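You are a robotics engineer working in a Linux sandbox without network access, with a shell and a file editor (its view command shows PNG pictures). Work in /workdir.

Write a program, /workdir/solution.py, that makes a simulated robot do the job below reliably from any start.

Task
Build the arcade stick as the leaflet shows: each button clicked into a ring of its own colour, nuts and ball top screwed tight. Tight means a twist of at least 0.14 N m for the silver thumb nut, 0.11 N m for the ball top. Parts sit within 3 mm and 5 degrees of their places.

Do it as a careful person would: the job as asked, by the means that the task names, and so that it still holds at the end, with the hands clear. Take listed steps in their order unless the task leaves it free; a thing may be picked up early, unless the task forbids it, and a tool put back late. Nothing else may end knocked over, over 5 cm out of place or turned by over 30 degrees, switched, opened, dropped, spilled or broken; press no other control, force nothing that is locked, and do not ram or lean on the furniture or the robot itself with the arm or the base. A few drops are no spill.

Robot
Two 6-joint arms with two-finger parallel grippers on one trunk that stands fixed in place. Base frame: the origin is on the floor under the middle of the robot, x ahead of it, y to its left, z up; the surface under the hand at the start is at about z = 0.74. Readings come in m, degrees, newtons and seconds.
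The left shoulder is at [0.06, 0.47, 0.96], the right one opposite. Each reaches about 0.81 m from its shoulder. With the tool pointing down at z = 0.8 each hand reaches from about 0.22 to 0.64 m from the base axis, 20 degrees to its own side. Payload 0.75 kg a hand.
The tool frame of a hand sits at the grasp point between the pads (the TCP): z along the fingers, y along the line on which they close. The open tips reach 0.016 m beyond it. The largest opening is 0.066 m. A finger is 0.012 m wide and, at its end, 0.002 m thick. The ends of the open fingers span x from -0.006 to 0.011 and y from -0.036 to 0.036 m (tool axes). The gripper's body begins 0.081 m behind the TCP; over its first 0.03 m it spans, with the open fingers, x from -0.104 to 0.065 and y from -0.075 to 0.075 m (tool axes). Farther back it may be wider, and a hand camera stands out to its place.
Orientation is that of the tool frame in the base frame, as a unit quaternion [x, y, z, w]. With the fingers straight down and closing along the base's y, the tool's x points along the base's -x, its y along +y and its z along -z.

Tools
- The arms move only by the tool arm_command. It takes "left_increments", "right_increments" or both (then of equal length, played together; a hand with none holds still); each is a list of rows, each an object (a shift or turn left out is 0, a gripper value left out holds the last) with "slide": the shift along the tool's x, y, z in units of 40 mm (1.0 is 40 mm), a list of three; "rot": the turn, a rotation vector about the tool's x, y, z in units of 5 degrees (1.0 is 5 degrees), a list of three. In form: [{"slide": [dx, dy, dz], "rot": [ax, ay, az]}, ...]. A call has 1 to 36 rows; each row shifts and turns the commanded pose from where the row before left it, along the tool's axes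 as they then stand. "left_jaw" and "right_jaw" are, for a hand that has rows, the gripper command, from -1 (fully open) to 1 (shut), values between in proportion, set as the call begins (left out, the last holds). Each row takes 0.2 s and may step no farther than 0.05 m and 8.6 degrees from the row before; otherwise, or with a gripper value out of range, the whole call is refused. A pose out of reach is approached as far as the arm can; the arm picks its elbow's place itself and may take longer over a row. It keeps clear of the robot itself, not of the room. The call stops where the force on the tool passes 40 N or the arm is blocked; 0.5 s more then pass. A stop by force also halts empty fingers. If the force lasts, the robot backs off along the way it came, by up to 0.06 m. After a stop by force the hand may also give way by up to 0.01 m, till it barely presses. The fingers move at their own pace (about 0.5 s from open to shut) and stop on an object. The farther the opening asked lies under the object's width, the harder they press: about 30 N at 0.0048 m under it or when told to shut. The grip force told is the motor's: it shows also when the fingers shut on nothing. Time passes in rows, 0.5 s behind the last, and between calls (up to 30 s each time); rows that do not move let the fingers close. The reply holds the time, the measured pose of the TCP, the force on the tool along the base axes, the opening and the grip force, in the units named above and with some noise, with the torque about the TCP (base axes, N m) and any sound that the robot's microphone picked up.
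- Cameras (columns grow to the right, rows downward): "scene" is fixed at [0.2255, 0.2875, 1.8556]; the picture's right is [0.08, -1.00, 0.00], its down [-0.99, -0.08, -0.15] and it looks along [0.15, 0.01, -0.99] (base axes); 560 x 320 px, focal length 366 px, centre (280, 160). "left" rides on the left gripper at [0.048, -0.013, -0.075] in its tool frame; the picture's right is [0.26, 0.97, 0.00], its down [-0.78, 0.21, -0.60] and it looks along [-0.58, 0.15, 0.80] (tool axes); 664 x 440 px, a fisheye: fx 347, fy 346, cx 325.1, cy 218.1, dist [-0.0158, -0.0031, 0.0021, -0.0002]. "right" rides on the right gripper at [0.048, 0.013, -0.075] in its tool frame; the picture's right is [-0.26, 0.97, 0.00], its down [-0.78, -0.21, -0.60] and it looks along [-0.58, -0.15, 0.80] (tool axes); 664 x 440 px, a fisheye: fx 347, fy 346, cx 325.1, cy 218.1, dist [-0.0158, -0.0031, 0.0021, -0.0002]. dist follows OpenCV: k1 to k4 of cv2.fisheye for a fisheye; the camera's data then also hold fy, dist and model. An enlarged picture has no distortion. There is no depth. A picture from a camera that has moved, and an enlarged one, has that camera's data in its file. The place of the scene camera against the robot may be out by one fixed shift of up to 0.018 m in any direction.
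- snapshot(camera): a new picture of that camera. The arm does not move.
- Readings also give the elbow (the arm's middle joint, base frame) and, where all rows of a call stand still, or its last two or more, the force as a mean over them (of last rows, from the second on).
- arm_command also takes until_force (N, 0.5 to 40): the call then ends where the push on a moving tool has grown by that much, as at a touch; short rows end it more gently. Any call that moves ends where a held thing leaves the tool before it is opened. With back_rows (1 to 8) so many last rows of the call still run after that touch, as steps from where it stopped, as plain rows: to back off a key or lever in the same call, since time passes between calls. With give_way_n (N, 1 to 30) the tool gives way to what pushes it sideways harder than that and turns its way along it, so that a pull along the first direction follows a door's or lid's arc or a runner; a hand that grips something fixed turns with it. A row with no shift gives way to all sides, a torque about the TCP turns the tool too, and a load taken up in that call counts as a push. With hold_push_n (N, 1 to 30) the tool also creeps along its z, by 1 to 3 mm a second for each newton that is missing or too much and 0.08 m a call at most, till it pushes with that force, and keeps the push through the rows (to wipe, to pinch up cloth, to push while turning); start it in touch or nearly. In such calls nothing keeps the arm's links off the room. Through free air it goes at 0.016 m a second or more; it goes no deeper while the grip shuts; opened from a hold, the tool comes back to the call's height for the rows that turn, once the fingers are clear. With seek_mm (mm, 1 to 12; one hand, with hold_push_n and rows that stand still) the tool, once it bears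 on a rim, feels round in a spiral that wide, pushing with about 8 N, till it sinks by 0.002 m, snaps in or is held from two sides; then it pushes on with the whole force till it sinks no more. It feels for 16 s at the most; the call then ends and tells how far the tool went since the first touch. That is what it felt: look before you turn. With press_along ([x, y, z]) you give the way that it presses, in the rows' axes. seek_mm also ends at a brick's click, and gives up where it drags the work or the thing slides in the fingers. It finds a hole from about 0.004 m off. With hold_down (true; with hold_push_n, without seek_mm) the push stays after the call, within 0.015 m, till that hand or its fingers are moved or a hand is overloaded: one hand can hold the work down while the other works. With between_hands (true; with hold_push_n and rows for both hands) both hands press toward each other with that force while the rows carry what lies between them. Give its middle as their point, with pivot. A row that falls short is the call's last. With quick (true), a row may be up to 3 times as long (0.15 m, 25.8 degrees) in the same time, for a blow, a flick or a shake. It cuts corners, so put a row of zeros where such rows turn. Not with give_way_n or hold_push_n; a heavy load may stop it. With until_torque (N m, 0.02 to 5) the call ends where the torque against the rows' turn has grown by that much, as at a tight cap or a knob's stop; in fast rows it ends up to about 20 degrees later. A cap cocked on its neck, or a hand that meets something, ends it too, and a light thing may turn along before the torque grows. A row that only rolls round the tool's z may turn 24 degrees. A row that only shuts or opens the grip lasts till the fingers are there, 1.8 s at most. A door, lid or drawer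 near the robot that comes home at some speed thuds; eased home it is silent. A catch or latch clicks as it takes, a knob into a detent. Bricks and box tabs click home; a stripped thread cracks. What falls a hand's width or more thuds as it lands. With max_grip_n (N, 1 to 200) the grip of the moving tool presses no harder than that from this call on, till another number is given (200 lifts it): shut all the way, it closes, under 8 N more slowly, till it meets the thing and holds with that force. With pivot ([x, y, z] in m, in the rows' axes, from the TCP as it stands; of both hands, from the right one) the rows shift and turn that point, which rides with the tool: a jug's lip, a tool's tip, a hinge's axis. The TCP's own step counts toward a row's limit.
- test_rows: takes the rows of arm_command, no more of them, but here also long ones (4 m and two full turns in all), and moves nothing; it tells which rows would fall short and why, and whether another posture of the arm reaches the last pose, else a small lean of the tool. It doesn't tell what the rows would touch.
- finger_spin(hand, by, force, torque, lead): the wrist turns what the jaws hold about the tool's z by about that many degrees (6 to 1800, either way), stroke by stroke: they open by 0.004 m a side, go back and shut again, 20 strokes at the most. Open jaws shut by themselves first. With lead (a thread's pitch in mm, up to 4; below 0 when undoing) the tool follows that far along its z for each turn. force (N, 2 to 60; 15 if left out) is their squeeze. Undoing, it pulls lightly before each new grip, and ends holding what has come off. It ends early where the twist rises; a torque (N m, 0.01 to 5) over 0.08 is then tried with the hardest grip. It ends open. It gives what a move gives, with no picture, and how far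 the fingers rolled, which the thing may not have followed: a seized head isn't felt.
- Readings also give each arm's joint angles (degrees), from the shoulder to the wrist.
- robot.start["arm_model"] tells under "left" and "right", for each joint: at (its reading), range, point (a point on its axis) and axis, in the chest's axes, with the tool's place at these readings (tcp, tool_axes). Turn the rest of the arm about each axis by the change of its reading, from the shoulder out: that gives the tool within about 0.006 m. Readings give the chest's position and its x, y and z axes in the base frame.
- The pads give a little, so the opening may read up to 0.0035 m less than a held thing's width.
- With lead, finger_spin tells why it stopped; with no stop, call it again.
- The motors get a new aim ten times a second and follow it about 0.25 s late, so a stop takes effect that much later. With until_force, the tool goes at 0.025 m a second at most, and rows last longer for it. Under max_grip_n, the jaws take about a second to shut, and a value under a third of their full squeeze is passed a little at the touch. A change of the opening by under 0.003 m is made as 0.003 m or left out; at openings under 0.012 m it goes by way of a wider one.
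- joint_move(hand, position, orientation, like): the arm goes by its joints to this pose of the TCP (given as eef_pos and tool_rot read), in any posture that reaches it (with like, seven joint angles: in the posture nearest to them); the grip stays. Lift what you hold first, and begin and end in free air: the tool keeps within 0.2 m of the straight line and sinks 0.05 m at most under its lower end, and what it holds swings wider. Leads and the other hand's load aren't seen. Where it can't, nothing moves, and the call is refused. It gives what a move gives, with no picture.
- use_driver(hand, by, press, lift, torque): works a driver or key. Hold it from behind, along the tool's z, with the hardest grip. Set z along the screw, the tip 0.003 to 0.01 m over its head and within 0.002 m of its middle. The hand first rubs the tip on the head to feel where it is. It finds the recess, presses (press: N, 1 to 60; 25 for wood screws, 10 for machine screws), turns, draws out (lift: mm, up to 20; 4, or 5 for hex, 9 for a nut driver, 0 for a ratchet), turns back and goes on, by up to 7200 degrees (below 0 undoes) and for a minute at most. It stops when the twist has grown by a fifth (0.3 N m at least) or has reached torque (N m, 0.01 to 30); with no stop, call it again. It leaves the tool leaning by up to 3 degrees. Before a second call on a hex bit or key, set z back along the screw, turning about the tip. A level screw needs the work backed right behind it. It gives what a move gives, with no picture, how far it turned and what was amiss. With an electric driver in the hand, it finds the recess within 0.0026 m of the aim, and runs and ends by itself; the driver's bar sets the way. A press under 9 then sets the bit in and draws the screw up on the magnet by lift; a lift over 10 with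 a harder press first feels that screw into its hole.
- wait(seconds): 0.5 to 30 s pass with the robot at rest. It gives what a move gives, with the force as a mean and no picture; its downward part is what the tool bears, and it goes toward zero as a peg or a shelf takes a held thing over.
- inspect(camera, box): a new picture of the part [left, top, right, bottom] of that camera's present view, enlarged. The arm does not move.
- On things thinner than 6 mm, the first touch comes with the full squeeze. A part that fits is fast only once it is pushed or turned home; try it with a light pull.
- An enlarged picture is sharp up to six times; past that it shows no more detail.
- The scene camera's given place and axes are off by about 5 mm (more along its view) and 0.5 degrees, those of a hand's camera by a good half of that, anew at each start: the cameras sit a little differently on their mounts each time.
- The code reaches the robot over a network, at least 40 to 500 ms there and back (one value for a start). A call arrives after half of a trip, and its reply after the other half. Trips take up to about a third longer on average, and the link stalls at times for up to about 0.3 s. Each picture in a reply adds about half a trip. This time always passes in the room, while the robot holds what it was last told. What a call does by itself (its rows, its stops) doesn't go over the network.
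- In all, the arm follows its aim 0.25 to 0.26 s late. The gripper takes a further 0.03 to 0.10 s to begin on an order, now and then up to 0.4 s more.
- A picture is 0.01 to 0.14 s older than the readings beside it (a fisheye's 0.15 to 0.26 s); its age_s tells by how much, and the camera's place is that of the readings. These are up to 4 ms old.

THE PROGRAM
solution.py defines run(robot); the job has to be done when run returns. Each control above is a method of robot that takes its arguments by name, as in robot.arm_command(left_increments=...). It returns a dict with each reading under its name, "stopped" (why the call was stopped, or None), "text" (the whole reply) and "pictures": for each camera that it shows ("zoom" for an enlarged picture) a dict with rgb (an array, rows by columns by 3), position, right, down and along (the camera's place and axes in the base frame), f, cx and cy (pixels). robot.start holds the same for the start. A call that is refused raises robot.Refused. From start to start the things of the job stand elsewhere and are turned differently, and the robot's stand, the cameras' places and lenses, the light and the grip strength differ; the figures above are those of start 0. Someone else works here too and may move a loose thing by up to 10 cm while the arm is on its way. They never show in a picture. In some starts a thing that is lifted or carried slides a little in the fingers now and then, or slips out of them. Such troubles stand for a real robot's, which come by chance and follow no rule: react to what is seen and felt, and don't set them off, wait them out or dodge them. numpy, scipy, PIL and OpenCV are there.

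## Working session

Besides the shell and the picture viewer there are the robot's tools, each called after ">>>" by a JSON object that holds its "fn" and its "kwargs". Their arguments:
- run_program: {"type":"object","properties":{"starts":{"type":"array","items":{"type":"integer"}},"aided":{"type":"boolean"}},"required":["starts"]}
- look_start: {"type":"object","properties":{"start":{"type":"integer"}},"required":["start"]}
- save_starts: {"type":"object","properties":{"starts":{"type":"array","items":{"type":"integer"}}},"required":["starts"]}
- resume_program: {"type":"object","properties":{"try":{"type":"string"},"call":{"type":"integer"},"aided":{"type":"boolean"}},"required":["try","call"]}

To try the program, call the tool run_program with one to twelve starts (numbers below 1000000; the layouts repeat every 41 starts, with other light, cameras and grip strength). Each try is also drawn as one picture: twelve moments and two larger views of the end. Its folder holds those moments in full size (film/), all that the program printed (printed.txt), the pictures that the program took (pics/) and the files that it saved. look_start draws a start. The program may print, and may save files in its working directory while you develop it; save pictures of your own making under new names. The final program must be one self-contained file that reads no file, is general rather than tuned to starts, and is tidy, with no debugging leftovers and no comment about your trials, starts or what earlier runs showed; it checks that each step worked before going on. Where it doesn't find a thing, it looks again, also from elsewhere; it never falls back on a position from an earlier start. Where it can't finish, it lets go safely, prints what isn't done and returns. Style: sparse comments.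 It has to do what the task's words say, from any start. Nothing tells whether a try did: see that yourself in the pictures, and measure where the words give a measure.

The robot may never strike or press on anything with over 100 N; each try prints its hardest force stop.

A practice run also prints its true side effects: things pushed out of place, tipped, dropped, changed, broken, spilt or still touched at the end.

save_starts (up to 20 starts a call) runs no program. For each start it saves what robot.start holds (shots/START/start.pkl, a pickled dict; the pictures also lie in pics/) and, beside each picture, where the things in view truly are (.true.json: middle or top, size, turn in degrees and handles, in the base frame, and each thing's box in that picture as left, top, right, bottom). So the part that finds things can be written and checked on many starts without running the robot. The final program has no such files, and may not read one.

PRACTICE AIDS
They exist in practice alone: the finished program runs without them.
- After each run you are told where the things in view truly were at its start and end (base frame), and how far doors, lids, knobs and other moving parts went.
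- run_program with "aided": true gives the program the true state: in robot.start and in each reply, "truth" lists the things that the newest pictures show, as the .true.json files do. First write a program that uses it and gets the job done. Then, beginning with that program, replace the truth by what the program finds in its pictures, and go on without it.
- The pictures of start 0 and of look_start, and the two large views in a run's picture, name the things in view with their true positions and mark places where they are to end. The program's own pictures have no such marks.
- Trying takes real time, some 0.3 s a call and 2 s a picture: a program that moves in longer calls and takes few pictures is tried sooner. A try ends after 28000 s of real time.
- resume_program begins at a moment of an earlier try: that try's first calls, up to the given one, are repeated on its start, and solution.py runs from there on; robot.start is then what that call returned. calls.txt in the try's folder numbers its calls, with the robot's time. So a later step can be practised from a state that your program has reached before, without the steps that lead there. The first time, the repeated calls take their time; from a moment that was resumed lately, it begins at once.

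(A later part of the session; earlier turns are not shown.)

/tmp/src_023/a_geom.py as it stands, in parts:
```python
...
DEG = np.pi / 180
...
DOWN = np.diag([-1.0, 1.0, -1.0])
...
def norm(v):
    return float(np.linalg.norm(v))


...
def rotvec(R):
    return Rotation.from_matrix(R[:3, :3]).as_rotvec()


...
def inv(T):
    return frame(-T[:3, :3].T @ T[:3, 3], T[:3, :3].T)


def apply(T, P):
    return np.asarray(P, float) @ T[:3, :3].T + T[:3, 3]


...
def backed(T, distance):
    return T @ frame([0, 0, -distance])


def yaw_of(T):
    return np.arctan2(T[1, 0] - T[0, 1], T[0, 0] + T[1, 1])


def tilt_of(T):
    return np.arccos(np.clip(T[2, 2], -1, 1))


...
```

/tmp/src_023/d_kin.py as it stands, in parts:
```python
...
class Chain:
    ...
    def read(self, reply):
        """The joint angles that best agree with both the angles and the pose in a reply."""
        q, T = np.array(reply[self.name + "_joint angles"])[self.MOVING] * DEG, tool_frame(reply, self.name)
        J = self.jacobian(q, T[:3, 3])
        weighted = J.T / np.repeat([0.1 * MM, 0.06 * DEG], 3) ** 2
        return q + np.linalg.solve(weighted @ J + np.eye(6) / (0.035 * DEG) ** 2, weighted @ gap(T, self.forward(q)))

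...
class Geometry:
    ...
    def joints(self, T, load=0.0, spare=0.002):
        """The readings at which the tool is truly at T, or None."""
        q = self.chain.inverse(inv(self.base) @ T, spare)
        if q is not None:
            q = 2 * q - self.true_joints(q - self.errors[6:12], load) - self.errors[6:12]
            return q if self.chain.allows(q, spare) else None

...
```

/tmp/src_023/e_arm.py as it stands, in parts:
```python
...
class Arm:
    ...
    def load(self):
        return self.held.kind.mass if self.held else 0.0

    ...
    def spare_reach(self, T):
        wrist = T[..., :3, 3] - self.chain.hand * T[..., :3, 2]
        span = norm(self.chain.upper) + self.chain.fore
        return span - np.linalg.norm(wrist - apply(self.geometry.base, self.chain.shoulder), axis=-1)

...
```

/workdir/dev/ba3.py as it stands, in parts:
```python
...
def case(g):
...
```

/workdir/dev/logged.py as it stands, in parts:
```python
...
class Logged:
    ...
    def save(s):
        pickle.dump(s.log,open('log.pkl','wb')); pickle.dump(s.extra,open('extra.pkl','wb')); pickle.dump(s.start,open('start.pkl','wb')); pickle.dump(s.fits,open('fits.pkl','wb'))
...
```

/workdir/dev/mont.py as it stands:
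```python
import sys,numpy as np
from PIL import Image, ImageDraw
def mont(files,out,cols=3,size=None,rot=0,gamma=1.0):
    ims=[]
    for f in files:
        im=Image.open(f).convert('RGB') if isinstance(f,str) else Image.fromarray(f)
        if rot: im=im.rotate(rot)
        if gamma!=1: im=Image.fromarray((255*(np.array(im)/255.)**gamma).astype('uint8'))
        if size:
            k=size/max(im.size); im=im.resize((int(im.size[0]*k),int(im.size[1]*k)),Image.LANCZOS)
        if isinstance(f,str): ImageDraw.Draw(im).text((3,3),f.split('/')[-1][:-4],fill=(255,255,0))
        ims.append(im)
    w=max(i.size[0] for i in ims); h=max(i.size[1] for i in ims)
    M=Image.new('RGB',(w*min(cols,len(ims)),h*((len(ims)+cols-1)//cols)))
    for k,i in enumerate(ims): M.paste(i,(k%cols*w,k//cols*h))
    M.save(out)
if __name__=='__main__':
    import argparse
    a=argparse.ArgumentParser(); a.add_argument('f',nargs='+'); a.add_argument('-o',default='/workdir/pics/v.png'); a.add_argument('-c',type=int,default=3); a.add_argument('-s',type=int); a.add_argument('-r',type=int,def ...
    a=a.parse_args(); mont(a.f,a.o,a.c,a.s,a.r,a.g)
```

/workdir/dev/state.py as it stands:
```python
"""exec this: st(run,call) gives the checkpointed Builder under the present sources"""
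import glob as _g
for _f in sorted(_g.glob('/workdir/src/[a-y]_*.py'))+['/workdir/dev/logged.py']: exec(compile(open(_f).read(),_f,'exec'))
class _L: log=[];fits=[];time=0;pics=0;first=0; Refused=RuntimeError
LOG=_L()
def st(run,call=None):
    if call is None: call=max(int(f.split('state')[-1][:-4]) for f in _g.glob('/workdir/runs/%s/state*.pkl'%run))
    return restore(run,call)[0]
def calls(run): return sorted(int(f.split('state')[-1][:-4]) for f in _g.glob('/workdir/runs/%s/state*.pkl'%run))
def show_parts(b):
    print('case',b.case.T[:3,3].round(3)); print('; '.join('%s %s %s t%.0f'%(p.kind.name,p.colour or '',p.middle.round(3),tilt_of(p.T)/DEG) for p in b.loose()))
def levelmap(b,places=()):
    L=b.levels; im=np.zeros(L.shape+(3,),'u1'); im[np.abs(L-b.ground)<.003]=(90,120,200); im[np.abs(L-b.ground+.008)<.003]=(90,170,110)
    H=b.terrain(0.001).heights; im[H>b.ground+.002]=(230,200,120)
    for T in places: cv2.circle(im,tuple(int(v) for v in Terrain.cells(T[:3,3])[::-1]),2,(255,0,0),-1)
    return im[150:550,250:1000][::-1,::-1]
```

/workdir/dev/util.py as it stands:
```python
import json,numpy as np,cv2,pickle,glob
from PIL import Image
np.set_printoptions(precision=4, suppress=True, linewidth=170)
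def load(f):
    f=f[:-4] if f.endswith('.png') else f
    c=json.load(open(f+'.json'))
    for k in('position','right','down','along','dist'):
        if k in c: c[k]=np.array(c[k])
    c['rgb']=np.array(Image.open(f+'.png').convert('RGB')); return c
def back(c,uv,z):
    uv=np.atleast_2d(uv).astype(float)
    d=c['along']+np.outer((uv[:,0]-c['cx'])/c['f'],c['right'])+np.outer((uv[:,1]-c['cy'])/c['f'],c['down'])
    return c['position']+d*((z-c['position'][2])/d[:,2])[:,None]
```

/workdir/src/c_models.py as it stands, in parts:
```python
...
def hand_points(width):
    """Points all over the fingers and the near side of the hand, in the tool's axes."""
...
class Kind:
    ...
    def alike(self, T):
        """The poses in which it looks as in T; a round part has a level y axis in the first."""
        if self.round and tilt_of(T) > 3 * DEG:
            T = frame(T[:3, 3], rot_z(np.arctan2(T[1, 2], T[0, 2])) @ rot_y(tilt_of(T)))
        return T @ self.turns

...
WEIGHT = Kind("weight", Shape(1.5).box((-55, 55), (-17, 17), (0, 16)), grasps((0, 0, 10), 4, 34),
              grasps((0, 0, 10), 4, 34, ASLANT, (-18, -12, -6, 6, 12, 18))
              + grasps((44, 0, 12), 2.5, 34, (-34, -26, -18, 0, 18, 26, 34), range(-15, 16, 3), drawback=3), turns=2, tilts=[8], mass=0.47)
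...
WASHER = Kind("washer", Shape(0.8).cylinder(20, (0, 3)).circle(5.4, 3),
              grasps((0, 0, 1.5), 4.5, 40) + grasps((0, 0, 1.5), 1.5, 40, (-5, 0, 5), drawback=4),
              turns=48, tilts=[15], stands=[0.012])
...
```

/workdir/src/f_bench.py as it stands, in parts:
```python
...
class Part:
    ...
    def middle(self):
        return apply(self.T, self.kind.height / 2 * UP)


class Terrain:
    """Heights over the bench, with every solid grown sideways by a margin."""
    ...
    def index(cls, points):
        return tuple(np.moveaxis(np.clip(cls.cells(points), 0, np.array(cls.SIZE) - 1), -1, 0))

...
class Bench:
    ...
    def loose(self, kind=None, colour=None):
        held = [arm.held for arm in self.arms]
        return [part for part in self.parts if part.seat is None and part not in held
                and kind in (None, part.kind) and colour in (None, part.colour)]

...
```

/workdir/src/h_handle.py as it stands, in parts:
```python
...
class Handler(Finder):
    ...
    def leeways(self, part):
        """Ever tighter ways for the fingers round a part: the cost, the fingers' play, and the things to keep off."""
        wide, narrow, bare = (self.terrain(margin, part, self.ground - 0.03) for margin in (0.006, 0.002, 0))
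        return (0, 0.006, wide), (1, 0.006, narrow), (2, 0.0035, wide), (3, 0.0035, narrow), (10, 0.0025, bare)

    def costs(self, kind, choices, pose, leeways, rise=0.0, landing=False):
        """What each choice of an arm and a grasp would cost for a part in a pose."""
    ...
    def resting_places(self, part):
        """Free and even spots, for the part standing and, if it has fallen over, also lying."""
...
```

```bash
cd /workdir; cat > /tmp/w.py <<'E'
exec(open('/workdir/dev/state.py').read())
import sys
for run in ('025_start13','025_start18'):
    b=st(run); part=b.loose(WEIGHT)[0]; print(run,'case',b.case.T[:3,3],'weight',part.T[:3,3],yaw_of(part.T)/DEG,tilt_of(part.T)/DEG,'ground',b.ground)
    arm=b.arms[0]; t=b.leeways(part)[4][2]; out=[]
    for g in WEIGHT.grasps+WEIGHT.makeshift:
        for P in WEIGHT.alike(part.T):
            T=P@g.T; B=hand_points(.039); W=apply(T,B); c=W[:,2]-t.heights[Terrain.index(W)]; sp=min(arm.spare_reach(T),arm.spare_reach(backed(T,.02)))
            if sp>-.003: out.append((c.min(),(lambda q:q is not None and np.degrees(q).round())(arm.geometry.joints(T,spare=.005)),g.touch[0],(rotvec(g.T[:3,:3]@DOWN)/DEG).round(),'spare %.3f clear %.3f low %.4f'%(sp,c.min(),W[:,2].min()-part.T[2,3]),B[c.argmin()],apply(inv(b.case.T),W[c.argmin()]).round(3)))
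    for o in sorted(out,key=lambda o:-o[0])[:7]: print(*o[1:])
    show_parts(b) if 0 else print([(p.kind.name,p.middle.round(3)) for p in b.loose() if norm(p.middle-part.middle)<.13])
E
python3 /tmp/w.py | cut -c1-190; awk '$1>=197 && $1<=199' runs/025_start13/log.txt | cut -c1-150
```

```text
025_start13 case [0.4457 0.0796 0.749 ] weight [0.5684 0.1418 0.7466] -82.01816876769406 10.149253443379957 ground 0.7469666288707186
False 0.044 [-12. -18.   2.] spare 0.001 clear 0.007 low 0.0063 [ 0.0301 -0.0463 -0.042 ] [0.077 0.052 0.057]
False 0.0 [18. 15.  2.] spare 0.007 clear 0.006 low 0.0046 [-0.0188  0.0426 -0.033 ] [0.08  0.085 0.056]
False 0.0 [-18. -15.   2.] spare 0.004 clear 0.005 low 0.0042 [ 0.0242 -0.0426 -0.033 ] [0.08  0.086 0.055]
False 0.044 [-15. -26.   3.] spare 0.012 clear 0.004 low 0.0049 [ 0.0301 -0.0463 -0.042 ] [0.078 0.058 0.054]
False 0.044 [15.  0.  0.] spare 0.006 clear -0.002 low 0.0116 [-0.006  0.036 -0.017] [0.081 0.106 0.048]
False 0.044 [ -9. -18.   1.] spare 0.009 clear -0.003 low 0.0065 [ 0.0242 -0.0426 -0.033 ] [0.08  0.044 0.047]
[ 29.  65.  40.  25.  65. -58.] 0.044 [-12. -26.   3.] spare 0.019 clear -0.005 low 0.0056 [ 0.0242 -0.0426 -0.033 ] [0.081 0.049 0.045]
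[('weight', array([0.567, 0.141, 0.754]))]
025_start18 case [0.4903 0.2787 0.7484] weight [0.609  0.254  0.7328] 96.24418631822527 0.014014745019539214 ground 0.7463751599291266
False 0.044 [-12. -26.   3.] spare -0.001 clear 0.004 low 0.0045 [ 0.032  -0.0502 -0.052 ] [ 0.078 -0.018  0.054]
False 0.0 [12. 15.  2.] spare -0.001 clear 0.001 low 0.0025 [-0.0219  0.0463 -0.042 ] [0.079 0.009 0.051]
False 0.0 [-12. -15.   2.] spare -0.003 clear -0.000 low 0.0020 [ 0.0301 -0.0463 -0.042 ] [0.079 0.012 0.05 ]
False 0.044 [-15. -34.   4.] spare 0.002 clear -0.002 low 0.0033 [ 0.032  -0.0502 -0.052 ] [ 0.078 -0.012  0.048]
False 0.044 [ -6. -18.   1.] spare 0.006 clear -0.004 low 0.0064 [ 0.0301 -0.0463 -0.042 ] [ 0.078 -0.03   0.046]
False 0.044 [15. 18.  2.] spare 0.006 clear -0.004 low 0.0052 [-0.0188  0.0426 -0.033 ] [0.079 0.05  0.046]
False 0.0 [18. 30.  5.] spare 0.001 clear -0.006 low 0.0008 [-0.0219  0.0463 -0.042 ] [0.08  0.02  0.044]
[('weight', array([0.609, 0.254, 0.741]))]
 197  282s measure weight 0.32/189 [-13.8  -0.1   4.1   0.   -0.    0.1] pic197
 199  282s   ident lever unit tilt 0 filled 0.46 merit -0.26 None 0.14/435 [-11.7  16.6  -6.    0.    0.    0. ] pic199
 199  282s   ident washer tilt 0 filled 0.56 merit -0.24 None 0.12/281 [ 1.7 -7.9  2.6  0.   0.   0. ] pic199
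 199  282s   ident weight tilt 10 filled 0.63 merit 0.05 None 0.45/246 [ 2.7 -1.9 -0.4  0.   0.   0. ] pic199
 199  282s   ident lever unit tilt 86 filled 0.06 merit -0.57 None 0.08/439 [11.5 16.8 26.5  0.   0.   0. ] pic199
 199  282s   ident washer tilt 12 filled 0.57 merit -0.28 None 0.12/280 [ 1.6 -4.5  4.7  0.   0.   0. ] pic199
 199  282s patch [0.566 0.144 0.747] girth 19.0 None hidden 0.25 -> weight
 199  282s TROUBLE <run_path>.Trouble: the weight is not where it was
```

```bash
cd /workdir; for n in 18 3 6 5 13; do grep "ident weight" runs/025_start$n/log.txt | cut -c1-140 | sed "s/^/$n/" | head -4; done
```

```text
18  48   94s   ident weight tilt 0 filled 0.94 merit 0.34 None 0.70/216 [  0.3  -6.9 -13.6   0.    0.    0. ] pic48
18  54  106s   ident weight tilt 0 filled 0.30 merit -0.44 None 0.04/268 [  6.8 -27.5   1.1   0.    0.    0. ] pic54
18  59  112s   ident weight tilt 0 filled -0.08 merit -0.64 None 0.04/275 [22.2 17.6 -9.   0.   0.   0. ] pic59
18  70  126s   ident weight tilt 0 filled 0.11 merit -0.37 None 0.21/289 [-10.7  13.7  -0.8   0.    0.    0. ] pic70
3  45   86s   ident weight tilt 0 filled 0.99 merit 0.40 None 0.76/322 [  1.8  -3.7 -12.5   0.    0.    0. ] pic45
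3  49   95s   ident weight tilt 0 filled 0.21 merit -0.47 None 0.06/321 [  3.1 -27.7  -8.6   0.    0.    0. ] pic49
3  54  104s   ident weight tilt 0 filled -0.17 merit -0.59 None 0.13/247 [-15.  -13.5  -8.5   0.    0.    0. ] pic54
3  55  104s   ident weight tilt 0 filled -0.00 merit -0.57 None 0.07/270 [ 27.1 -14.   -0.6   0.    0.    0. ] pic55
6  45   90s   ident weight tilt 0 filled 0.75 merit 0.34 None 0.70/302 [-3.3  5.  -4.5  0.   0.   0. ] pic45
6  49  102s   ident weight tilt 0 filled 0.64 merit -0.03 None 0.33/245 [26.6 13.1  7.6  0.   0.   0. ] pic49
6  49  102s   ident weight tilt 11 filled 0.59 merit 0.11 None 0.51/286 [24.8 16.6  2.8  0.   0.   0. ] pic49
6  54  120s   ident weight tilt 15 filled 0.28 merit -0.17 None 0.37/268 [ 0.3 -8.1  8.2  0.   0.   0. ] pic54
5  42   66s   ident weight tilt 0 filled 0.38 merit -0.19 None 0.25/232 [ 21.4 -10.8   1.7   0.    0.    0. ] pic42
5  47   77s   ident weight tilt 0 filled 0.12 merit 0.05 None 0.63/224 [  2.2 -20.7  -6.3   0.    0.    0. ] pic47
5  55   94s   ident weight tilt 0 filled 0.41 merit -0.39 None 0.04/221 [ 11.2 -26.4   0.6   0.    0.    0. ] pic55
5  56   94s   ident weight tilt 1 filled 0.80 merit 0.27 None 0.63/274 [ 7.6  0.6 -5.8  0.   0.   0. ] pic56
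13  43   67s   ident weight tilt 0 filled 0.80 merit 0.55 None 0.91/218 [-6.3 31.  -2.8  0.   0.   0. ] pic43
13  49   91s   ident weight tilt 0 filled 0.33 merit -0.42 None 0.06/322 [  4.9 -28.5  -0.7   0.    0.    0. ] pic49
13  51   91s   ident weight tilt 0 filled -0.05 merit -0.60 None 0.06/279 [28.   8.6 -7.3  0.   0.   0. ] pic51
13  56   99s   ident weight tilt 0 filled 0.16 merit -0.50 None 0.05/305 [-18.   23.7   0.4   0.    0.    0. ] pic56
```

```bash
cd /workdir; python3 dev/show.py 025_start18 48 025_start3/45 025_start6/49 025_start5/56 025_start13/197 199 -c 3 -s 560 2>&1 | tail -2
```

```text
(no output)
```

View /workdir/pics/v.png

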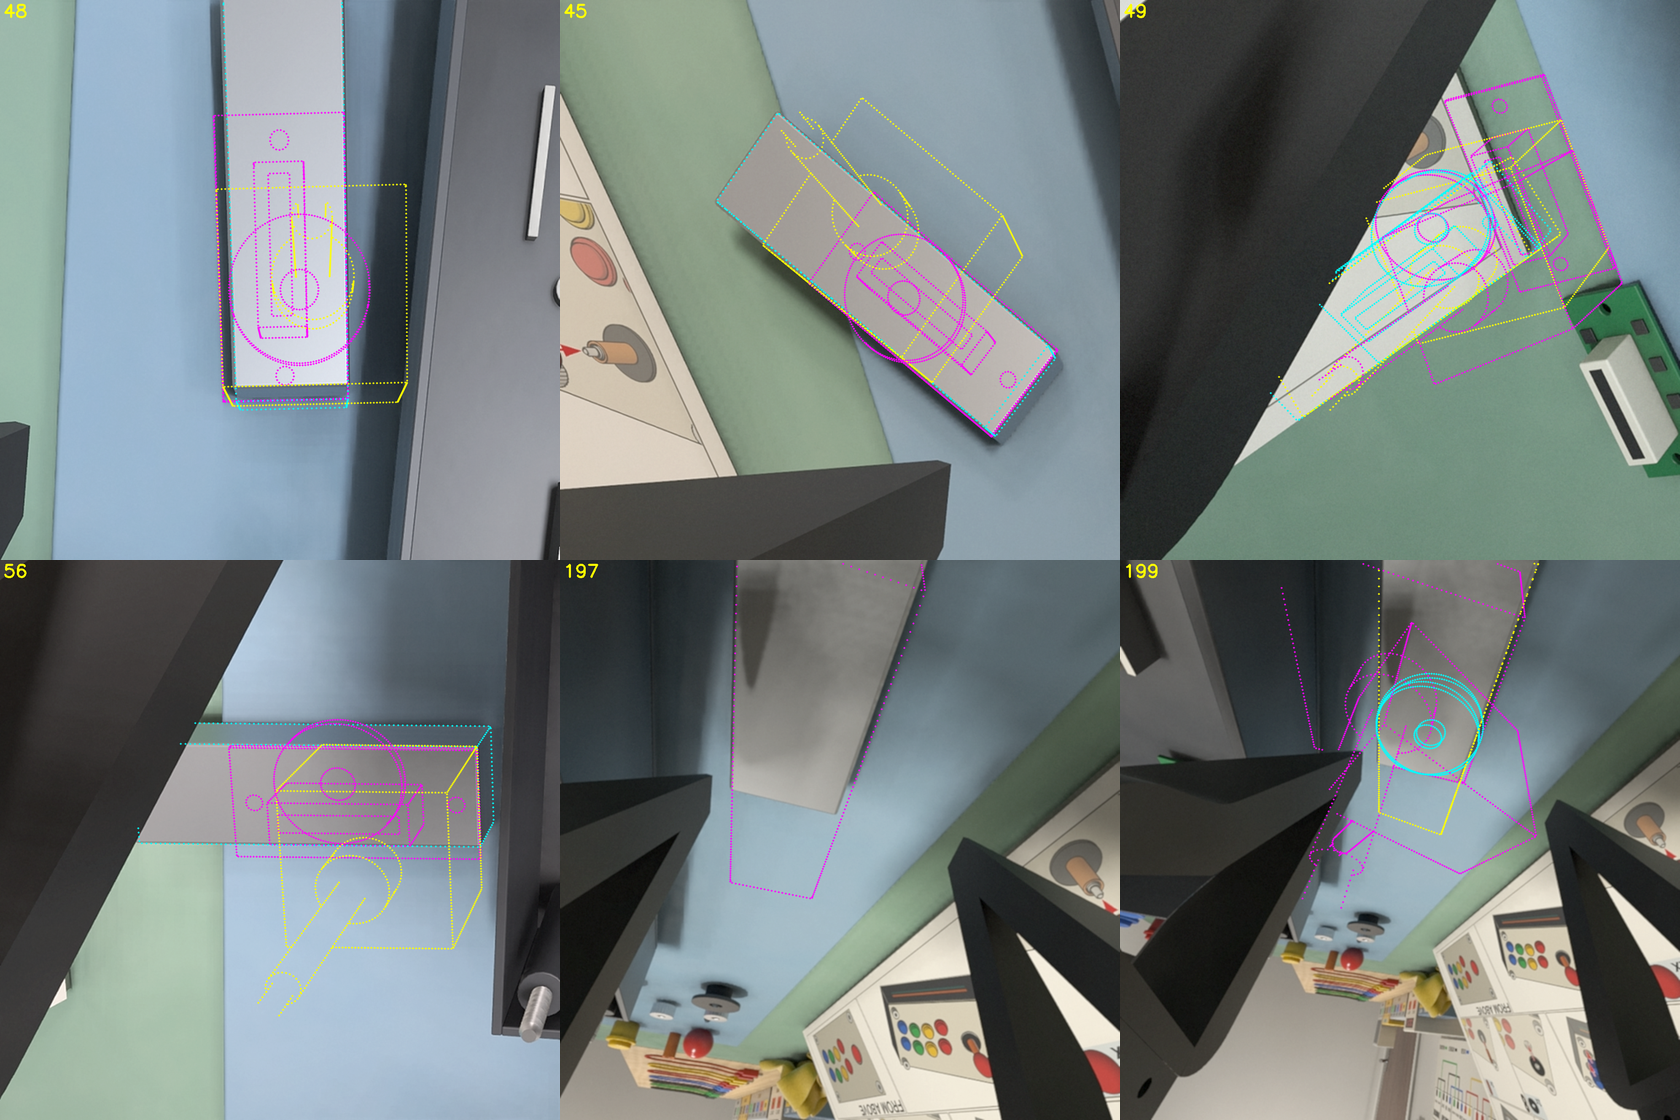

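```bash
cd /workdir; f() { awk "/===== the $2/,/===== the $3/" runs/025_start$1/log.txt | grep -v "survey\|ident\|width\|hoist\|checkp\|trying\|track" | cut -c1-135 | head -$4; }; echo --- 3; f 3 washer sleeve 4; echo --- 12; f 12 washer sleeve 42; echo --- 8; grep -B8 -A12 "TROUBLE" runs/025_start8/log.txt | grep -v "ident\|trying" | cut -c1-170
```

```text
--- 3
 358  514s ===== the washer at (0, 78) mm in the case
 358  514s TROUBLE <run_path>.Trouble: the washer cannot be brought to its place
 364  526s TROUBLE <run_path>.Trouble: the washer cannot be brought to its place
 370  536s TROUBLE <run_path>.Trouble: the washer cannot be brought to its place
--- 12
 267  525s ===== the washer at (0, 78) mm in the case
 267  525s route washer right [ 0. 40.  0.] [ 0.567 -0.124  0.756] [0.437 0.156 0.809] 10.71
 270  537s measure washer 0.73/278 [-1.1  1.7  3.4 -0.1  0.1 -0. ] pic270
 273  541s measure washer 0.66/278 [-0.3  0.2  0.2 -0.   0.  -0. ] pic273
 278  548s grasp [-0.2  0.1 -1.3 -0.3  0.2 -0.1] opening 0.052 lift 0.4
 281  552s grip washer 0.76/224 [-0.   0.3  0.3 -1.   0.6 -0. ] pic281
 283  558s grip washer 0.65/220 [ 0.   0.3 -1.   0.9 -0.7 -0. ] pic283
 284  558s grip washer 0.66/210 [-0.   0.  -0.1  0.5 -0.4 -0. ] pic284
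 286  560s grip washer 0.65/208 [-0.   0.  -0.2  0.9 -0.5 -0. ] pic286
 292  569s TROUBLE <run_path>.Trouble: the washer could not be lined up
 296  578s grip washer 0.57/220 [-0.1  0.1  0.8  1.1 -1.   0. ] pic296
 308  598s route washer right [0. 0. 0.] [ 0.465 -0.316  0.747] [ 0.32  -0.004  0.747] relay 49 22.77
 311  607s measure washer 0.77/276 [ 0.5  0.6  1.  -0.1 -0.1 -0. ] pic311
 317  615s grasp [ 0.2  0.1  0.2  0.1 -0.1  0.2] opening 0.052 lift 8.4
 320  619s grip washer 0.60/228 [ 0.  -0.3 -0.8 -0.2 -0.  -0. ] pic320
 322  626s grip washer 0.56/227 [ 0.   0.  -0.3  0.  -0.4 -0. ] pic322
 328  636s route washer left [0. 0. 0.] [ 0.321 -0.004  0.747] [0.437 0.155 0.809] 9.759
 331  646s measure washer 0.74/276 [ 0.1  0.1 -0.1 -0.  -0.1 -0. ] pic331
 338  655s grasp [-0.4 -0.6 -0.1  0.  -0.1  0. ] opening 0.052 lift 11
 341  659s grip washer 0.55/232 [ 0.2  0.1 -1.   0.  -0.5 -0. ] pic341
 343  663s grip washer 0.58/232 [ 0.2 -0.1 -0.7 -0.1 -0.5 -0. ] pic343
 344  663s grip washer 0.57/232 [ 0. -0. -0.  0. -0.  0.] pic344
 346  666s grip washer 0.58/231 [-0.   0.   0.1  0.2  0.1  0. ] pic346
 350  671s tap [-0. -0.] [ 0.3023 -0.6106]
 350  671s    sink [ 0.9 -1.1 40.6 -0.2 -0.2  0.1] -0.9
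 351  672s    sink [ 1.2 -1.6 36.5 -0.1 -0.1  0.1] 0.3
 352  673s    sink [-0.2 -0.2 29.4  0.4  0.6  0.2] -0.7
 353  675s    sink [ 2.7 -1.4 25.3 -0.1 -0.5  0. ] 6.1
 359  682s tap [-0. -0.] [-0.9529  0.9531]
 359  682s    sink [ 0.1  0.1 31.4 -0.2 -0.2  0. ] -2.6
 360  683s    sink [-0.1  0.8 24.3  0.3  0.1  0.3] 0
 361  684s    sink [-0.3  0.8 22.4  0.4  0.2  0.2] -0.9
 362  686s    sink [ 1.9 -1.1 18.7 -0.2 -0.4  0.3] -0.1
 363  688s    sink [ 1.8 -1.1 12.  -0.  -0.2  0.3] 1
 364  689s    sink [ 3.1 -2.1  6.9 -0.2 -0.4  0.3] 0
 365  691s    sink [ 2.9 -2.   1.2 -0.2 -0.4  0.3] 0.9
 366  692s    sink [ 2.4 -1.7 -1.9 -0.2 -0.4  0.3] 1.2
 367  694s    sink [ 2.5 -1.6 -5.6 -0.2 -0.4  0.3] 0.6
 373  700s measure washer 0.79/249 [-0.3  1.1 -0.7  0.  -0.1 -0. ] pic373
 373  700s ===== the sleeve at (0, 78) mm in the case
--- 8
 151  255s route lever unit left [0. 0. 0.] [0.493 0.456 0.746] [0.391 0.204 0.753] 0.05992
 153  261s measure lever unit 0.56/553 [ 0.8  0.2  0.1 -0.   0.2 -0. ] pic153
 156  263s measure lever unit 0.44/549 [ 0.2  0.3 -0.1  0.3 -0.3  0.2] pic156
 161  270s grasp [-0.4  0.8  0.2 -0.  -0.1  0.2] opening 0.064 lift 1.6
 162  272s width 0.0515
 164  274s grip lever unit 0.43/547 [ 0.3  0.1 -0.1 -0.3  0.5 -0.5] pic164
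 165  276s    > arm_command {'stopped': 'stopped in row 6 (left hand): the held thing left the tool; the commanded pose is now the measured one', 'stopped in row 6 (left 
 165  276s TROUBLE <run_path>.Trouble: the left arm was stopped on its way: stopped in row 6 (left hand): the held thing left the tool; the commanded pose is now the meas
 171  286s track left 0.67/724 [-0.2 -0.8  0.1 -0.  -0.  -0. ] pic171
 174  289s patch [0.494 0.458 0.747] girth 30.0 None hidden 0.00 -> lever unit
 174  289s survey left [0.1  0.32 0.  ] left 293 []
 174  289s route lever unit left [0. 0. 0.] [0.494 0.457 0.745] [0.391 0.203 0.753] 0.6316
 176  295s measure lever unit 0.53/551 [-0.7  0.5  1.2  0.2  0.1 -0.1] pic176
 179  299s measure lever unit 0.48/549 [ 0.4 -0.1  0.5  0.1  0.1  0.1] pic179
 185  306s grasp [-0.1 -0.3  0.9  0.   0.2 -0.4] opening 0.064 lift 1.4
 186  308s width 0.0515
 188  310s grip lever unit 0.43/546 [ 0.1  0.2 -0.   0.4 -0.6 -0.5] pic188
 190  316s grip lever unit 0.40/546 [ 0.1  0.1  0.2 -0.6 -0.5  0.2] pic190
```

```bash
cd /workdir; cat > /tmp/w.py <<'E'
exec(open('/workdir/dev/state.py').read())
import time
b=st('025_start3'); part=b.loose(WASHER)[0]; show_parts(b); t=time.time()
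pl=b.resting_places(part); L=b.leeways(part); ch=list(itertools.product(b.arms,WASHER.grasps))
f=lambda c:[(ch[i][0].hand[0],int(i%(len(ch)//2)),round(float(c[i]),1)) for i in np.argsort(c)[:4] if np.isfinite(c[i])]
print('start',f(b.costs(WASHER,ch,part.T,L))); print('end',f(b.costs(WASHER,ch,b.case.T@b.places[-3].stop,L,.05)))
for P in pl[:9]: print(P[:3,3].round(3),'land',f(b.costs(WASHER,ch,P,L,landing=True)),'leave',f(b.costs(WASHER,ch,P,L)))
print(time.time()-t,len(pl))
cv2.imwrite('/workdir/pics/v.png',levelmap(b,pl)[...,::-1])
E
python3 /tmp/w.py | cut -c1-700
```

```text
case [0.432 0.082 0.749]
washer  [ 0.572 -0.12   0.76 ] t0; button green [0.303 0.076 0.759] t0; button blue [ 0.582 -0.239  0.761] t0; nut  [ 0.456 -0.116  0.756] t0; nut  [ 0.545 -0.173  0.756] t0; button yellow [ 0.311 -0.082  0.759] t0; button red [ 0.479 -0.293  0.76 ] t0; button blue [ 0.345 -0.175  0.761] t0; button yellow [ 0.416 -0.306  0.76 ] t0; nut  [ 0.488 -0.335  0.757] t0; button green [ 0.418 -0.209  0.76 ] t0; nut  [ 0.513 -0.238  0.755] t0; sleeve orange [ 0.517 -0.289  0.762] t0; ball top red [ 0.585 -0.293  0.77 ] t0; button red [ 0.409 -0.137  0.76 ] t0
start [('r', 4, 1.7), ('r', 5, 1.9), ('r', 3, 2.5), ('r', 8, 3.0)]
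end [('l', 6, 0.0), ('l', 5, 0.8), ('l', 7, 0.8), ('l', 4, 1.7)]
[ 0.365 -0.085  0.747] land [('r', 5, 2.0), ('r', 4, 3.0), ('r', 8, 3.8), ('r', 7, 4.0)] leave [('r', 13, 5.4), ('r', 15, 9.4), ('r', 14, 14.0)]
[ 0.397 -0.085  0.747] land [('r', 6, 0.6), ('r', 5, 1.0), ('r', 4, 1.7), ('r', 7, 2.7)] leave [('r', 14, 4.4), ('r', 13, 4.8), ('r', 15, 6.0)]
[ 0.493 -0.085  0.747] land [('r', 5, 1.0), ('r', 6, 1.2), ('r', 4, 1.7), ('r', 7, 2.5)] leave [('r', 13, 4.6), ('r', 14, 4.9), ('r', 15, 6.1)]
[ 0.453 -0.169  0.747] land [('r', 6, 0.9), ('r', 5, 1.5), ('r', 4, 2.1), ('r', 7, 2.4)] leave [('r', 14, 4.9), ('r', 15, 5.3), ('r', 13, 5.8)]
[ 0.325 -0.23   0.747] land [('r', 6, 0.0), ('r', 5, 0.8), ('r', 7, 0.8), ('r', 4, 1.7)] leave [('r', 14, 4.0), ('r', 13, 4.4), ('r', 15, 4.4)]
[ 0.501 -0.121  0.747] land [('r', 6, 0.1), ('r', 5, 1.1), ('r', 4, 2.0), ('r', 7, 2.9)] leave [('r', 14, 4.1), ('r', 13, 4.5), ('r', 15, 5.3)]
[ 0.357 -0.229  0.747] land [('r', 6, 0.0), ('r', 5, 0.8), ('r', 7, 0.9), ('r', 4, 1.7)] leave [('r', 14, 4.0), ('r', 13, 4.4), ('r', 15, 4.4)]
[ 0.525 -0.085  0.747] land [('r', 5, 0.9), ('r', 4, 1.7), ('r', 7, 2.5), ('r', 3, 2.5)] leave [('r', 13, 5.9), ('r', 15, 7.1)]
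[ 0.485 -0.157  0.747] land [('r', 6, 0.1), ('r', 5, 0.9), ('r', 7, 1.0), ('r', 4, 1.7)] leave [('r', 14, 4.1), ('r', 13, 4.5), ('r', 15, 4.5)]
0.5394630432128906 48
```

```bash
cd /workdir; python3 - <<'E'
import pickle,numpy as np
L=pickle.load(open('runs/025_start12/log.pkl','rb'))
for i in range(281,294):
    n,k,r,p=L[i]
    if n=='arm_command': print(i+1,np.round(r['right_eef_pos'],4),r['right_joint angles'],np.round(r['right_wrist_force'],1),len(k['right_increments']),np.round(np.sum([x.get('slide',[0,0,0]) for x in k['right_increments']],0)*40,1),r['text'][:90] if 'reach' in r['text'] else '')
E
python3 - <<'E'
import json,glob
for n in (0,3,6,9,8,18):
    f=glob.glob(f'/workdir/shots/{n}/pics/*scene.true.json') or glob.glob(f'/workdir/shots/{n}/*scene.true.json')
    print(n,f[0])
E
```

```text
282 [0.4316 0.1495 0.8742] [57.1, 61.0, 0.0, 35.1, 10.7, 42.5, 162.7] [-3.6 -3.4 -0.1] 20 [ 236.5 -162.5  109.2] 
285 [0.4378 0.1498 0.8717] [56.7, 64.1, 0.0, 29.0, 9.7, 46.3, 164.2] [-3.6 -5.   0.6] 2 [0.8 7.1 3.3] 
287 [0.4367 0.1496 0.864 ] [56.9, 68.4, 0.0, 20.8, 8.5, 52.4, 165.2] [-3.3 -3.1  0.4] 1 [-2.4 -4.6  3.1] 
288 [0.4365 0.1524 0.8733] [56.9, 68.3, 0.0, 19.6, 8.9, 52.7, 165.3] [ 2.3  3.3 -1.9] 1 [ 20.2  -0.7 -19.1] 
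289 [0.4361 0.1536 0.8901] [56.9, 68.0, 0.0, 17.4, 9.0, 54.4, 165.1] [-4.4 -5.8  3.6] 1 [-23.2  -0.2  19. ] 
290 [0.4349 0.1498 0.8533] [56.9, 68.9, 0.0, 21.8, 8.9, 51.4, 164.9] [ 0.4 -0.1  1.3] 4 [-14.3   2.3  11. ] 
291 [0.4344 0.1481 0.8555] [56.9, 68.1, 0.0, 22.8, 8.8, 51.5, 165.3] [ 1.5  2.2 -2.3] 4 [ 21.1   1.7 -21. ] 
292 [0.4376 0.1512 0.873 ] [56.7, 66.6, 0.0, 23.3, 9.3, 50.4, 164.6] [ 1.9  2.9 -1.6] 4 [ 14.1   1.  -10.1] 
293 [0.4364 0.1499 0.8641] [56.7, 66.7, 0.0, 24.6, 9.5, 49.7, 164.4] [1.6 1.1 0.2] 1 [-11.3  -1.7   9.3] 
294 [0.436  0.1496 0.8785] [56.7, 66.4, 0.0, 22.4, 9.3, 52.3, 164.8] [ 2.8  5.3 -1. ] 2 [ 10.2   0.5 -13.2] 
0 /workdir/shots/0/pics/000_scene.true.json
3 /workdir/shots/3/pics/000_scene.true.json
6 /workdir/shots/6/pics/000_scene.true.json
9 /workdir/shots/9/pics/000_scene.true.json
8 /workdir/shots/8/pics/000_scene.true.json
18 /workdir/shots/18/pics/000_scene.true.json
```

```bash
cd /workdir; python3 - <<'E'
from PIL import Image
im=Image.new('RGB',(560*3,320*2))
for k,n in enumerate((0,3,6,9,8,18)):
    import glob
    im.paste(Image.open(glob.glob(f'/workdir/shots/{n}/pics/*scene.png')[0]),(560*(k%3),320*(k//3)))
im.save('pics/v.png')
E
```

```text
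(no output)
```

View /workdir/pics/v.png

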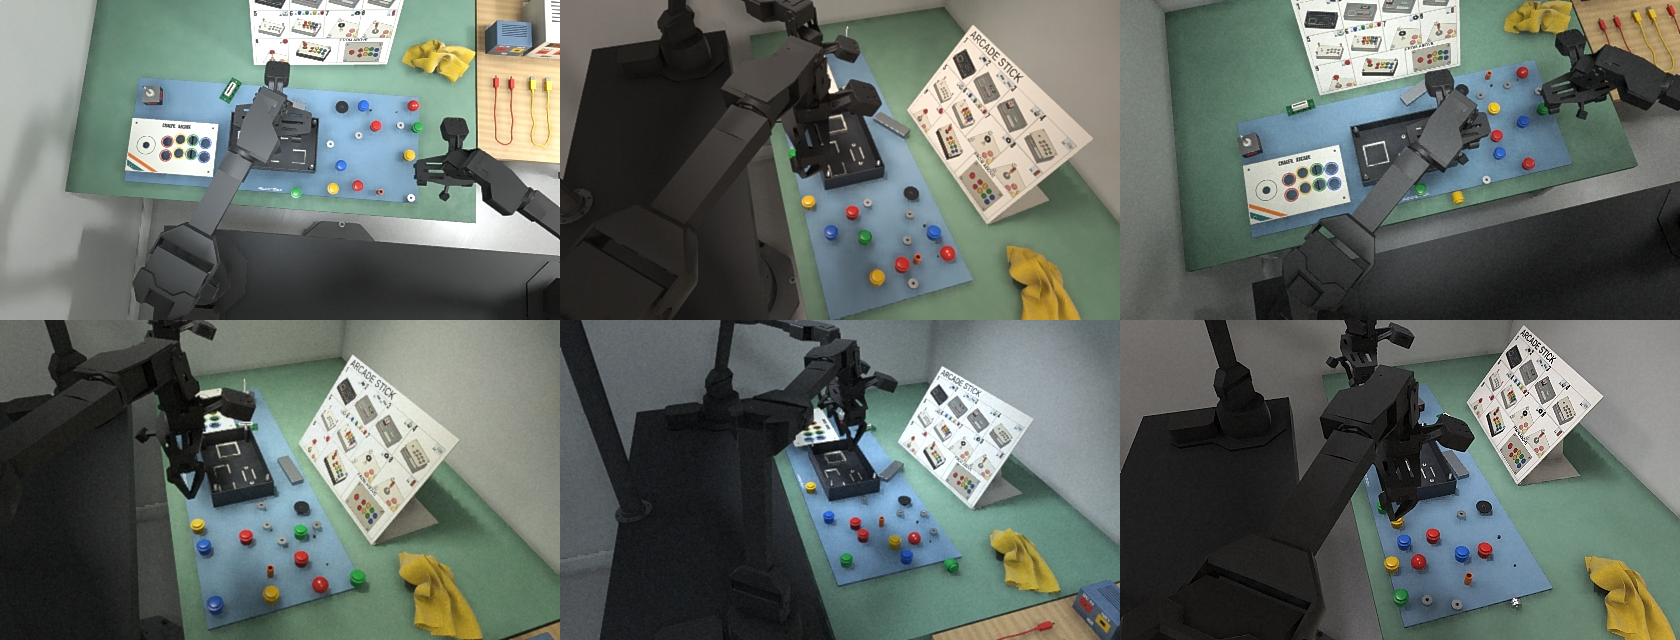

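```bash
cd /workdir; python3 - <<'E'
import json,glob,numpy as np,cv2
ims=[]
for n in range(20):
    f=glob.glob(f'/workdir/shots/{n}/pics/*scene.png')[0]; im=cv2.imread(f); c=json.load(open(f[:-4]+'.json'))
    t=json.load(open(f[:-4]+'.true.json')); t=t if isinstance(t,list) else t.get('things',t)
    p=np.array([x for x in t if x['name']=='button panel'][0]['centre'])+[.035,-.3,0]
    X,Y=np.meshgrid(np.arange(.36,.1,-.002),np.arange(.4,-.4,-.002),indexing='ij')
    P=np.stack([X+p[0],Y+p[1],0*X+.74],-1)-c['position']; d=P@c['along']
    u=(P@c['right'])/d*c['f']+c['cx']-.5; v=(P@c['down'])/d*c['f']+c['cy']-.5
    o=cv2.remap(im,u.astype('f4'),v.astype('f4'),cv2.INTER_LINEAR); o=np.clip(o*(200/np.percentile(o,95)),0,255).astype('u1')
    for y in (.3,.2,.1,0,-.1,-.2,-.3): k=int((.4-y)/.002); o[55:75,k]=(0,0,255)
    o[int((.36-.23)/.002),::3]=(0,0,255); cv2.putText(o,'%d y%.2f'%(n,p[1]),(2,125),0,.5,(0,255,255),1); ims.append(cv2.copyMakeBorder(o,2,2,2,2,0))
cv2.imwrite('pics/v.png',np.vstack([np.hstack(ims[i:i+4]) for i in range(0,20,4)]))
E
```

```text
(no output)
```

View /workdir/pics/v.png

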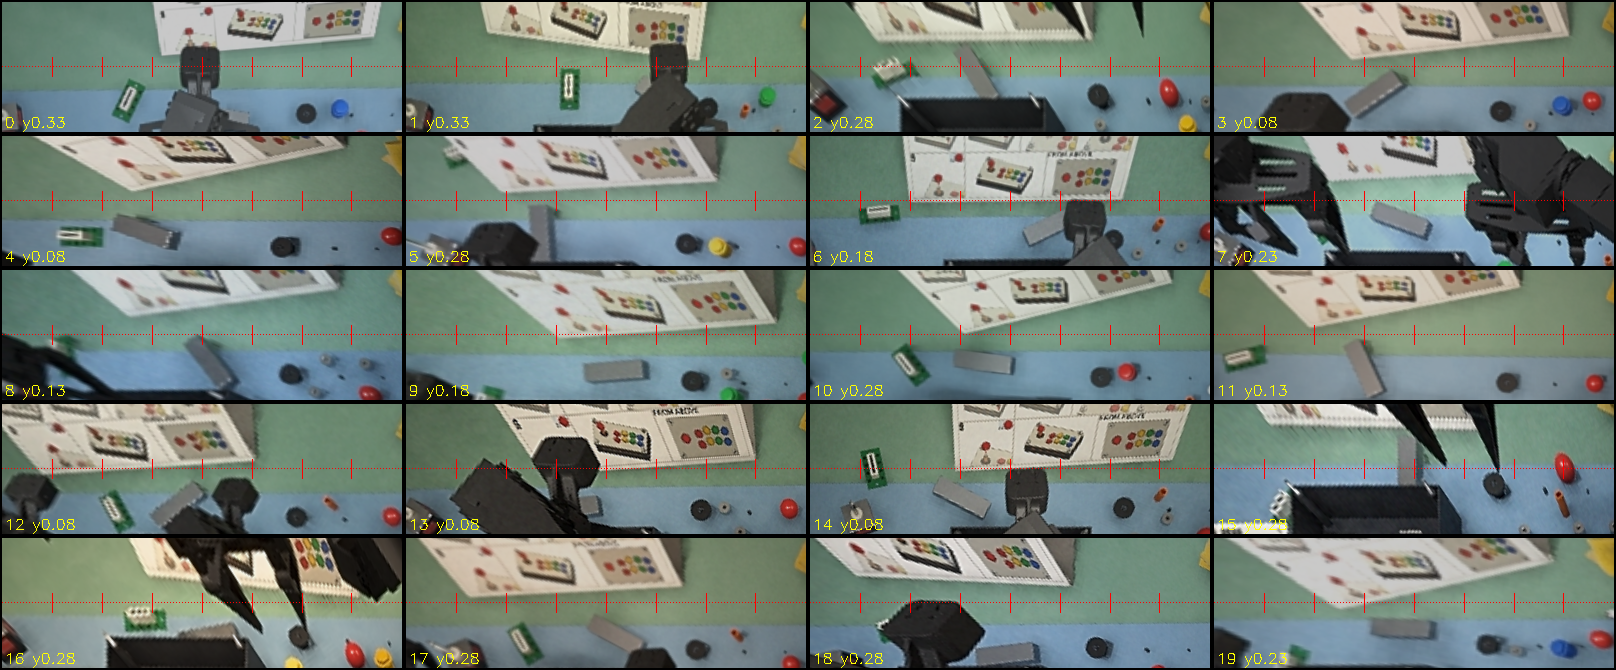

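```bash
cd /workdir; cat dev/core.py | cut -c1-260; sed -n 20,118p src/b_view.py | grep -n "def \|\"\"\""
```

```text
import glob as _g
for _f in sorted(_g.glob('/workdir/src/[a-y]_*.py')):
    exec(compile(open(_f).read(),_f,'exec'))
def trace(*a): pass
import sys; sys.path.insert(0,'/workdir/dev')
from util import *
from mont import mont
def camT(c): return frame(c['position'],Rotation.from_matrix(np.c_[c['right'],c['down'],c['along']]).as_matrix())
def draw(view,items,k=1,gamma=0.7):
    im=(255*(view.rgb/255.)**gamma).astype('u1'); im=cv2.resize(im,None,fx=k,fy=k,interpolation=cv2.INTER_CUBIC)
    for i,(sh,T) in enumerate(items):
        _,uv,_,_=visible_edges(view,sh,T)
        for u in uv: cv2.circle(im,tuple(np.round(((u+0.5)*k-0.5)*16).astype(int)),14,[(255,0,255),(0,255,255),(255,255,0)][i%3],-1,cv2.LINE_AA,4)
    return im
def shots(run):
    """(file, hand, picture, last readings) for each picture of an old-style log"""
    L=pickle.load(open(f'/workdir/runs/{run}/log.pkl','rb'))
    F=[f for f in sorted(glob.glob(f'/workdir/runs/{run}/pics/*.png')) if '/000_' not in f]; out=[]
    for n,k,r,p in L:
        if 'left_eef_pos' in r: last=r
        if n in('inspect','snapshot'): f=F[len(out)]; out.append((f,k['camera'],load(f),last))
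    return out
def toolT(r,h): return frame(r[h+'_eef_pos'],Rotation.from_quat(r[h+'_tool_rot']).as_matrix())
U=np.array([1e3,1e3,1e3,57.296,57.296,57.296])
class Replay:
    """Arms for a logged run; view(i) gives picture i under the present calibration."""
    def __init__(s,run):
        s.S=shots(run); f=f'/workdir/runs/{run}/start.pkl'
        import os
        s.start=pickle.load(open(f if os.path.exists(f) else f'/workdir/shots/{run.split("start")[1]}/start.pkl','rb'))
        s.arms={h:Arm(s,h) for h in HANDS}; s.cal=Calibration([a.geometry for a in s.arms.values()])
    def snapshot(s,camera): return {'pictures':{camera:s.pic}}
    def view(s,i):
        f,h,s.pic,r=s.S[i]; a=s.arms[h]; a.note(r); v=a.picture(); v.arm=a; v.file=f; return v
def tri(obs):
    A=np.zeros((3,3)); b=np.zeros(3)
    for v,uv in obs: d=v.rays(np.array(uv,float)-0.5); P=np.eye(3)-np.outer(d,d); A+=P; b+=P@v.eye
    X=np.linalg.solve(A,b); return X,max(norm(np.cross(X-v.eye,v.rays(np.array(uv,float)-0.5))) for v,uv in obs)*1e3
_cache={}
def runlog(run):
    if run not in _cache:
        d=_g.glob('/workdir/runs/'+run)[0]; L=pickle.load(open(d+'/log.pkl','rb'))
        F=sorted((f for f in _g.glob(d+'/pics/*.png') if '/000_' not in f),key=lambda f:int(f.split('/')[-1].split('_')[0]))
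        _cache[run]=L,dict(zip([i+1 for i,x in enumerate(L) if x[3]],F)),pickle.load(open(d+'/fits.pkl','rb'))
    return _cache[run]
def fitview(run,x):
    """the view of a traced fit, with the fingers as blockers"""
    L,F,_=runlog(run); c=x['call']; hand=L[c-1][1]['camera']; v=View(load(F[c]),x['cam'])
    v.width=next(r[hand+'_gripper_width'] for _,_,r,_ in L[c-1::-1] if hand+'_gripper_width' in r); v.hand=hand; v.posture=x['posture']
    if 'tool' in x: v.tool=x['tool']; v.blockers=[(fingers(v.width,.7),v.tool)]
    return v
def resid(view,shape,T,k=1.5,reach=4):
    """edge samples coloured: green found, red off (drawn with their offset x5), blue no contrast"""
    im=cv2.resize((255*(view.rgb/255.)**.7).astype('u1'),None,fx=k,fy=k,interpolation=cv2.INTER_CUBIC)
    _,uv,n,pol=visible_edges(view,shape,T); off,con=view.edges_across(uv,n,reach,pol)
    j=(np.clip((con-.06)/.35,0,1)/(1+(off/1.5)**2)**2).argmax(1); o=off[np.arange(len(j)),j]; c=con[np.arange(len(j)),j]
    P=lambda u:tuple(np.round(((u+.5)*k-.5)*16).astype(int))
    for u,m,a,b in zip(uv,n,o,c):
        col=(0,90,255) if b<.12 else (0,255,0) if abs(a)<.5 else (255,0,0)
        cv2.circle(im,P(u),20,col,-1,cv2.LINE_AA,4)
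        if b>=.12: cv2.line(im,P(u),P(u+5*a*m),col,1,cv2.LINE_AA,4)
    return im
6:    """A picture, its lens, the camera's place T and the solids that may block its sight."""
8:    def __init__(self, picture, T, blockers=()):
19:    def eye(self):
22:    def warp(self, angle):
25:    def project(self, P):
32:    def rays(self, uv):
43:    def on_level(self, uv, z):
47:    def scale(self, point):
48:        """Pixels per metre at a point."""
51:    def box_round(self, point, size):
56:    def inside(self, uv, margin=3):
62:    def sees(self, P):
69:    def sample(self, uv, blur=1.0):
78:    def edges_across(self, uv, normal, reach, polarity, keep=3):
79:        """Offsets along each normal to the strongest edges within reach, and their contrasts."""
```

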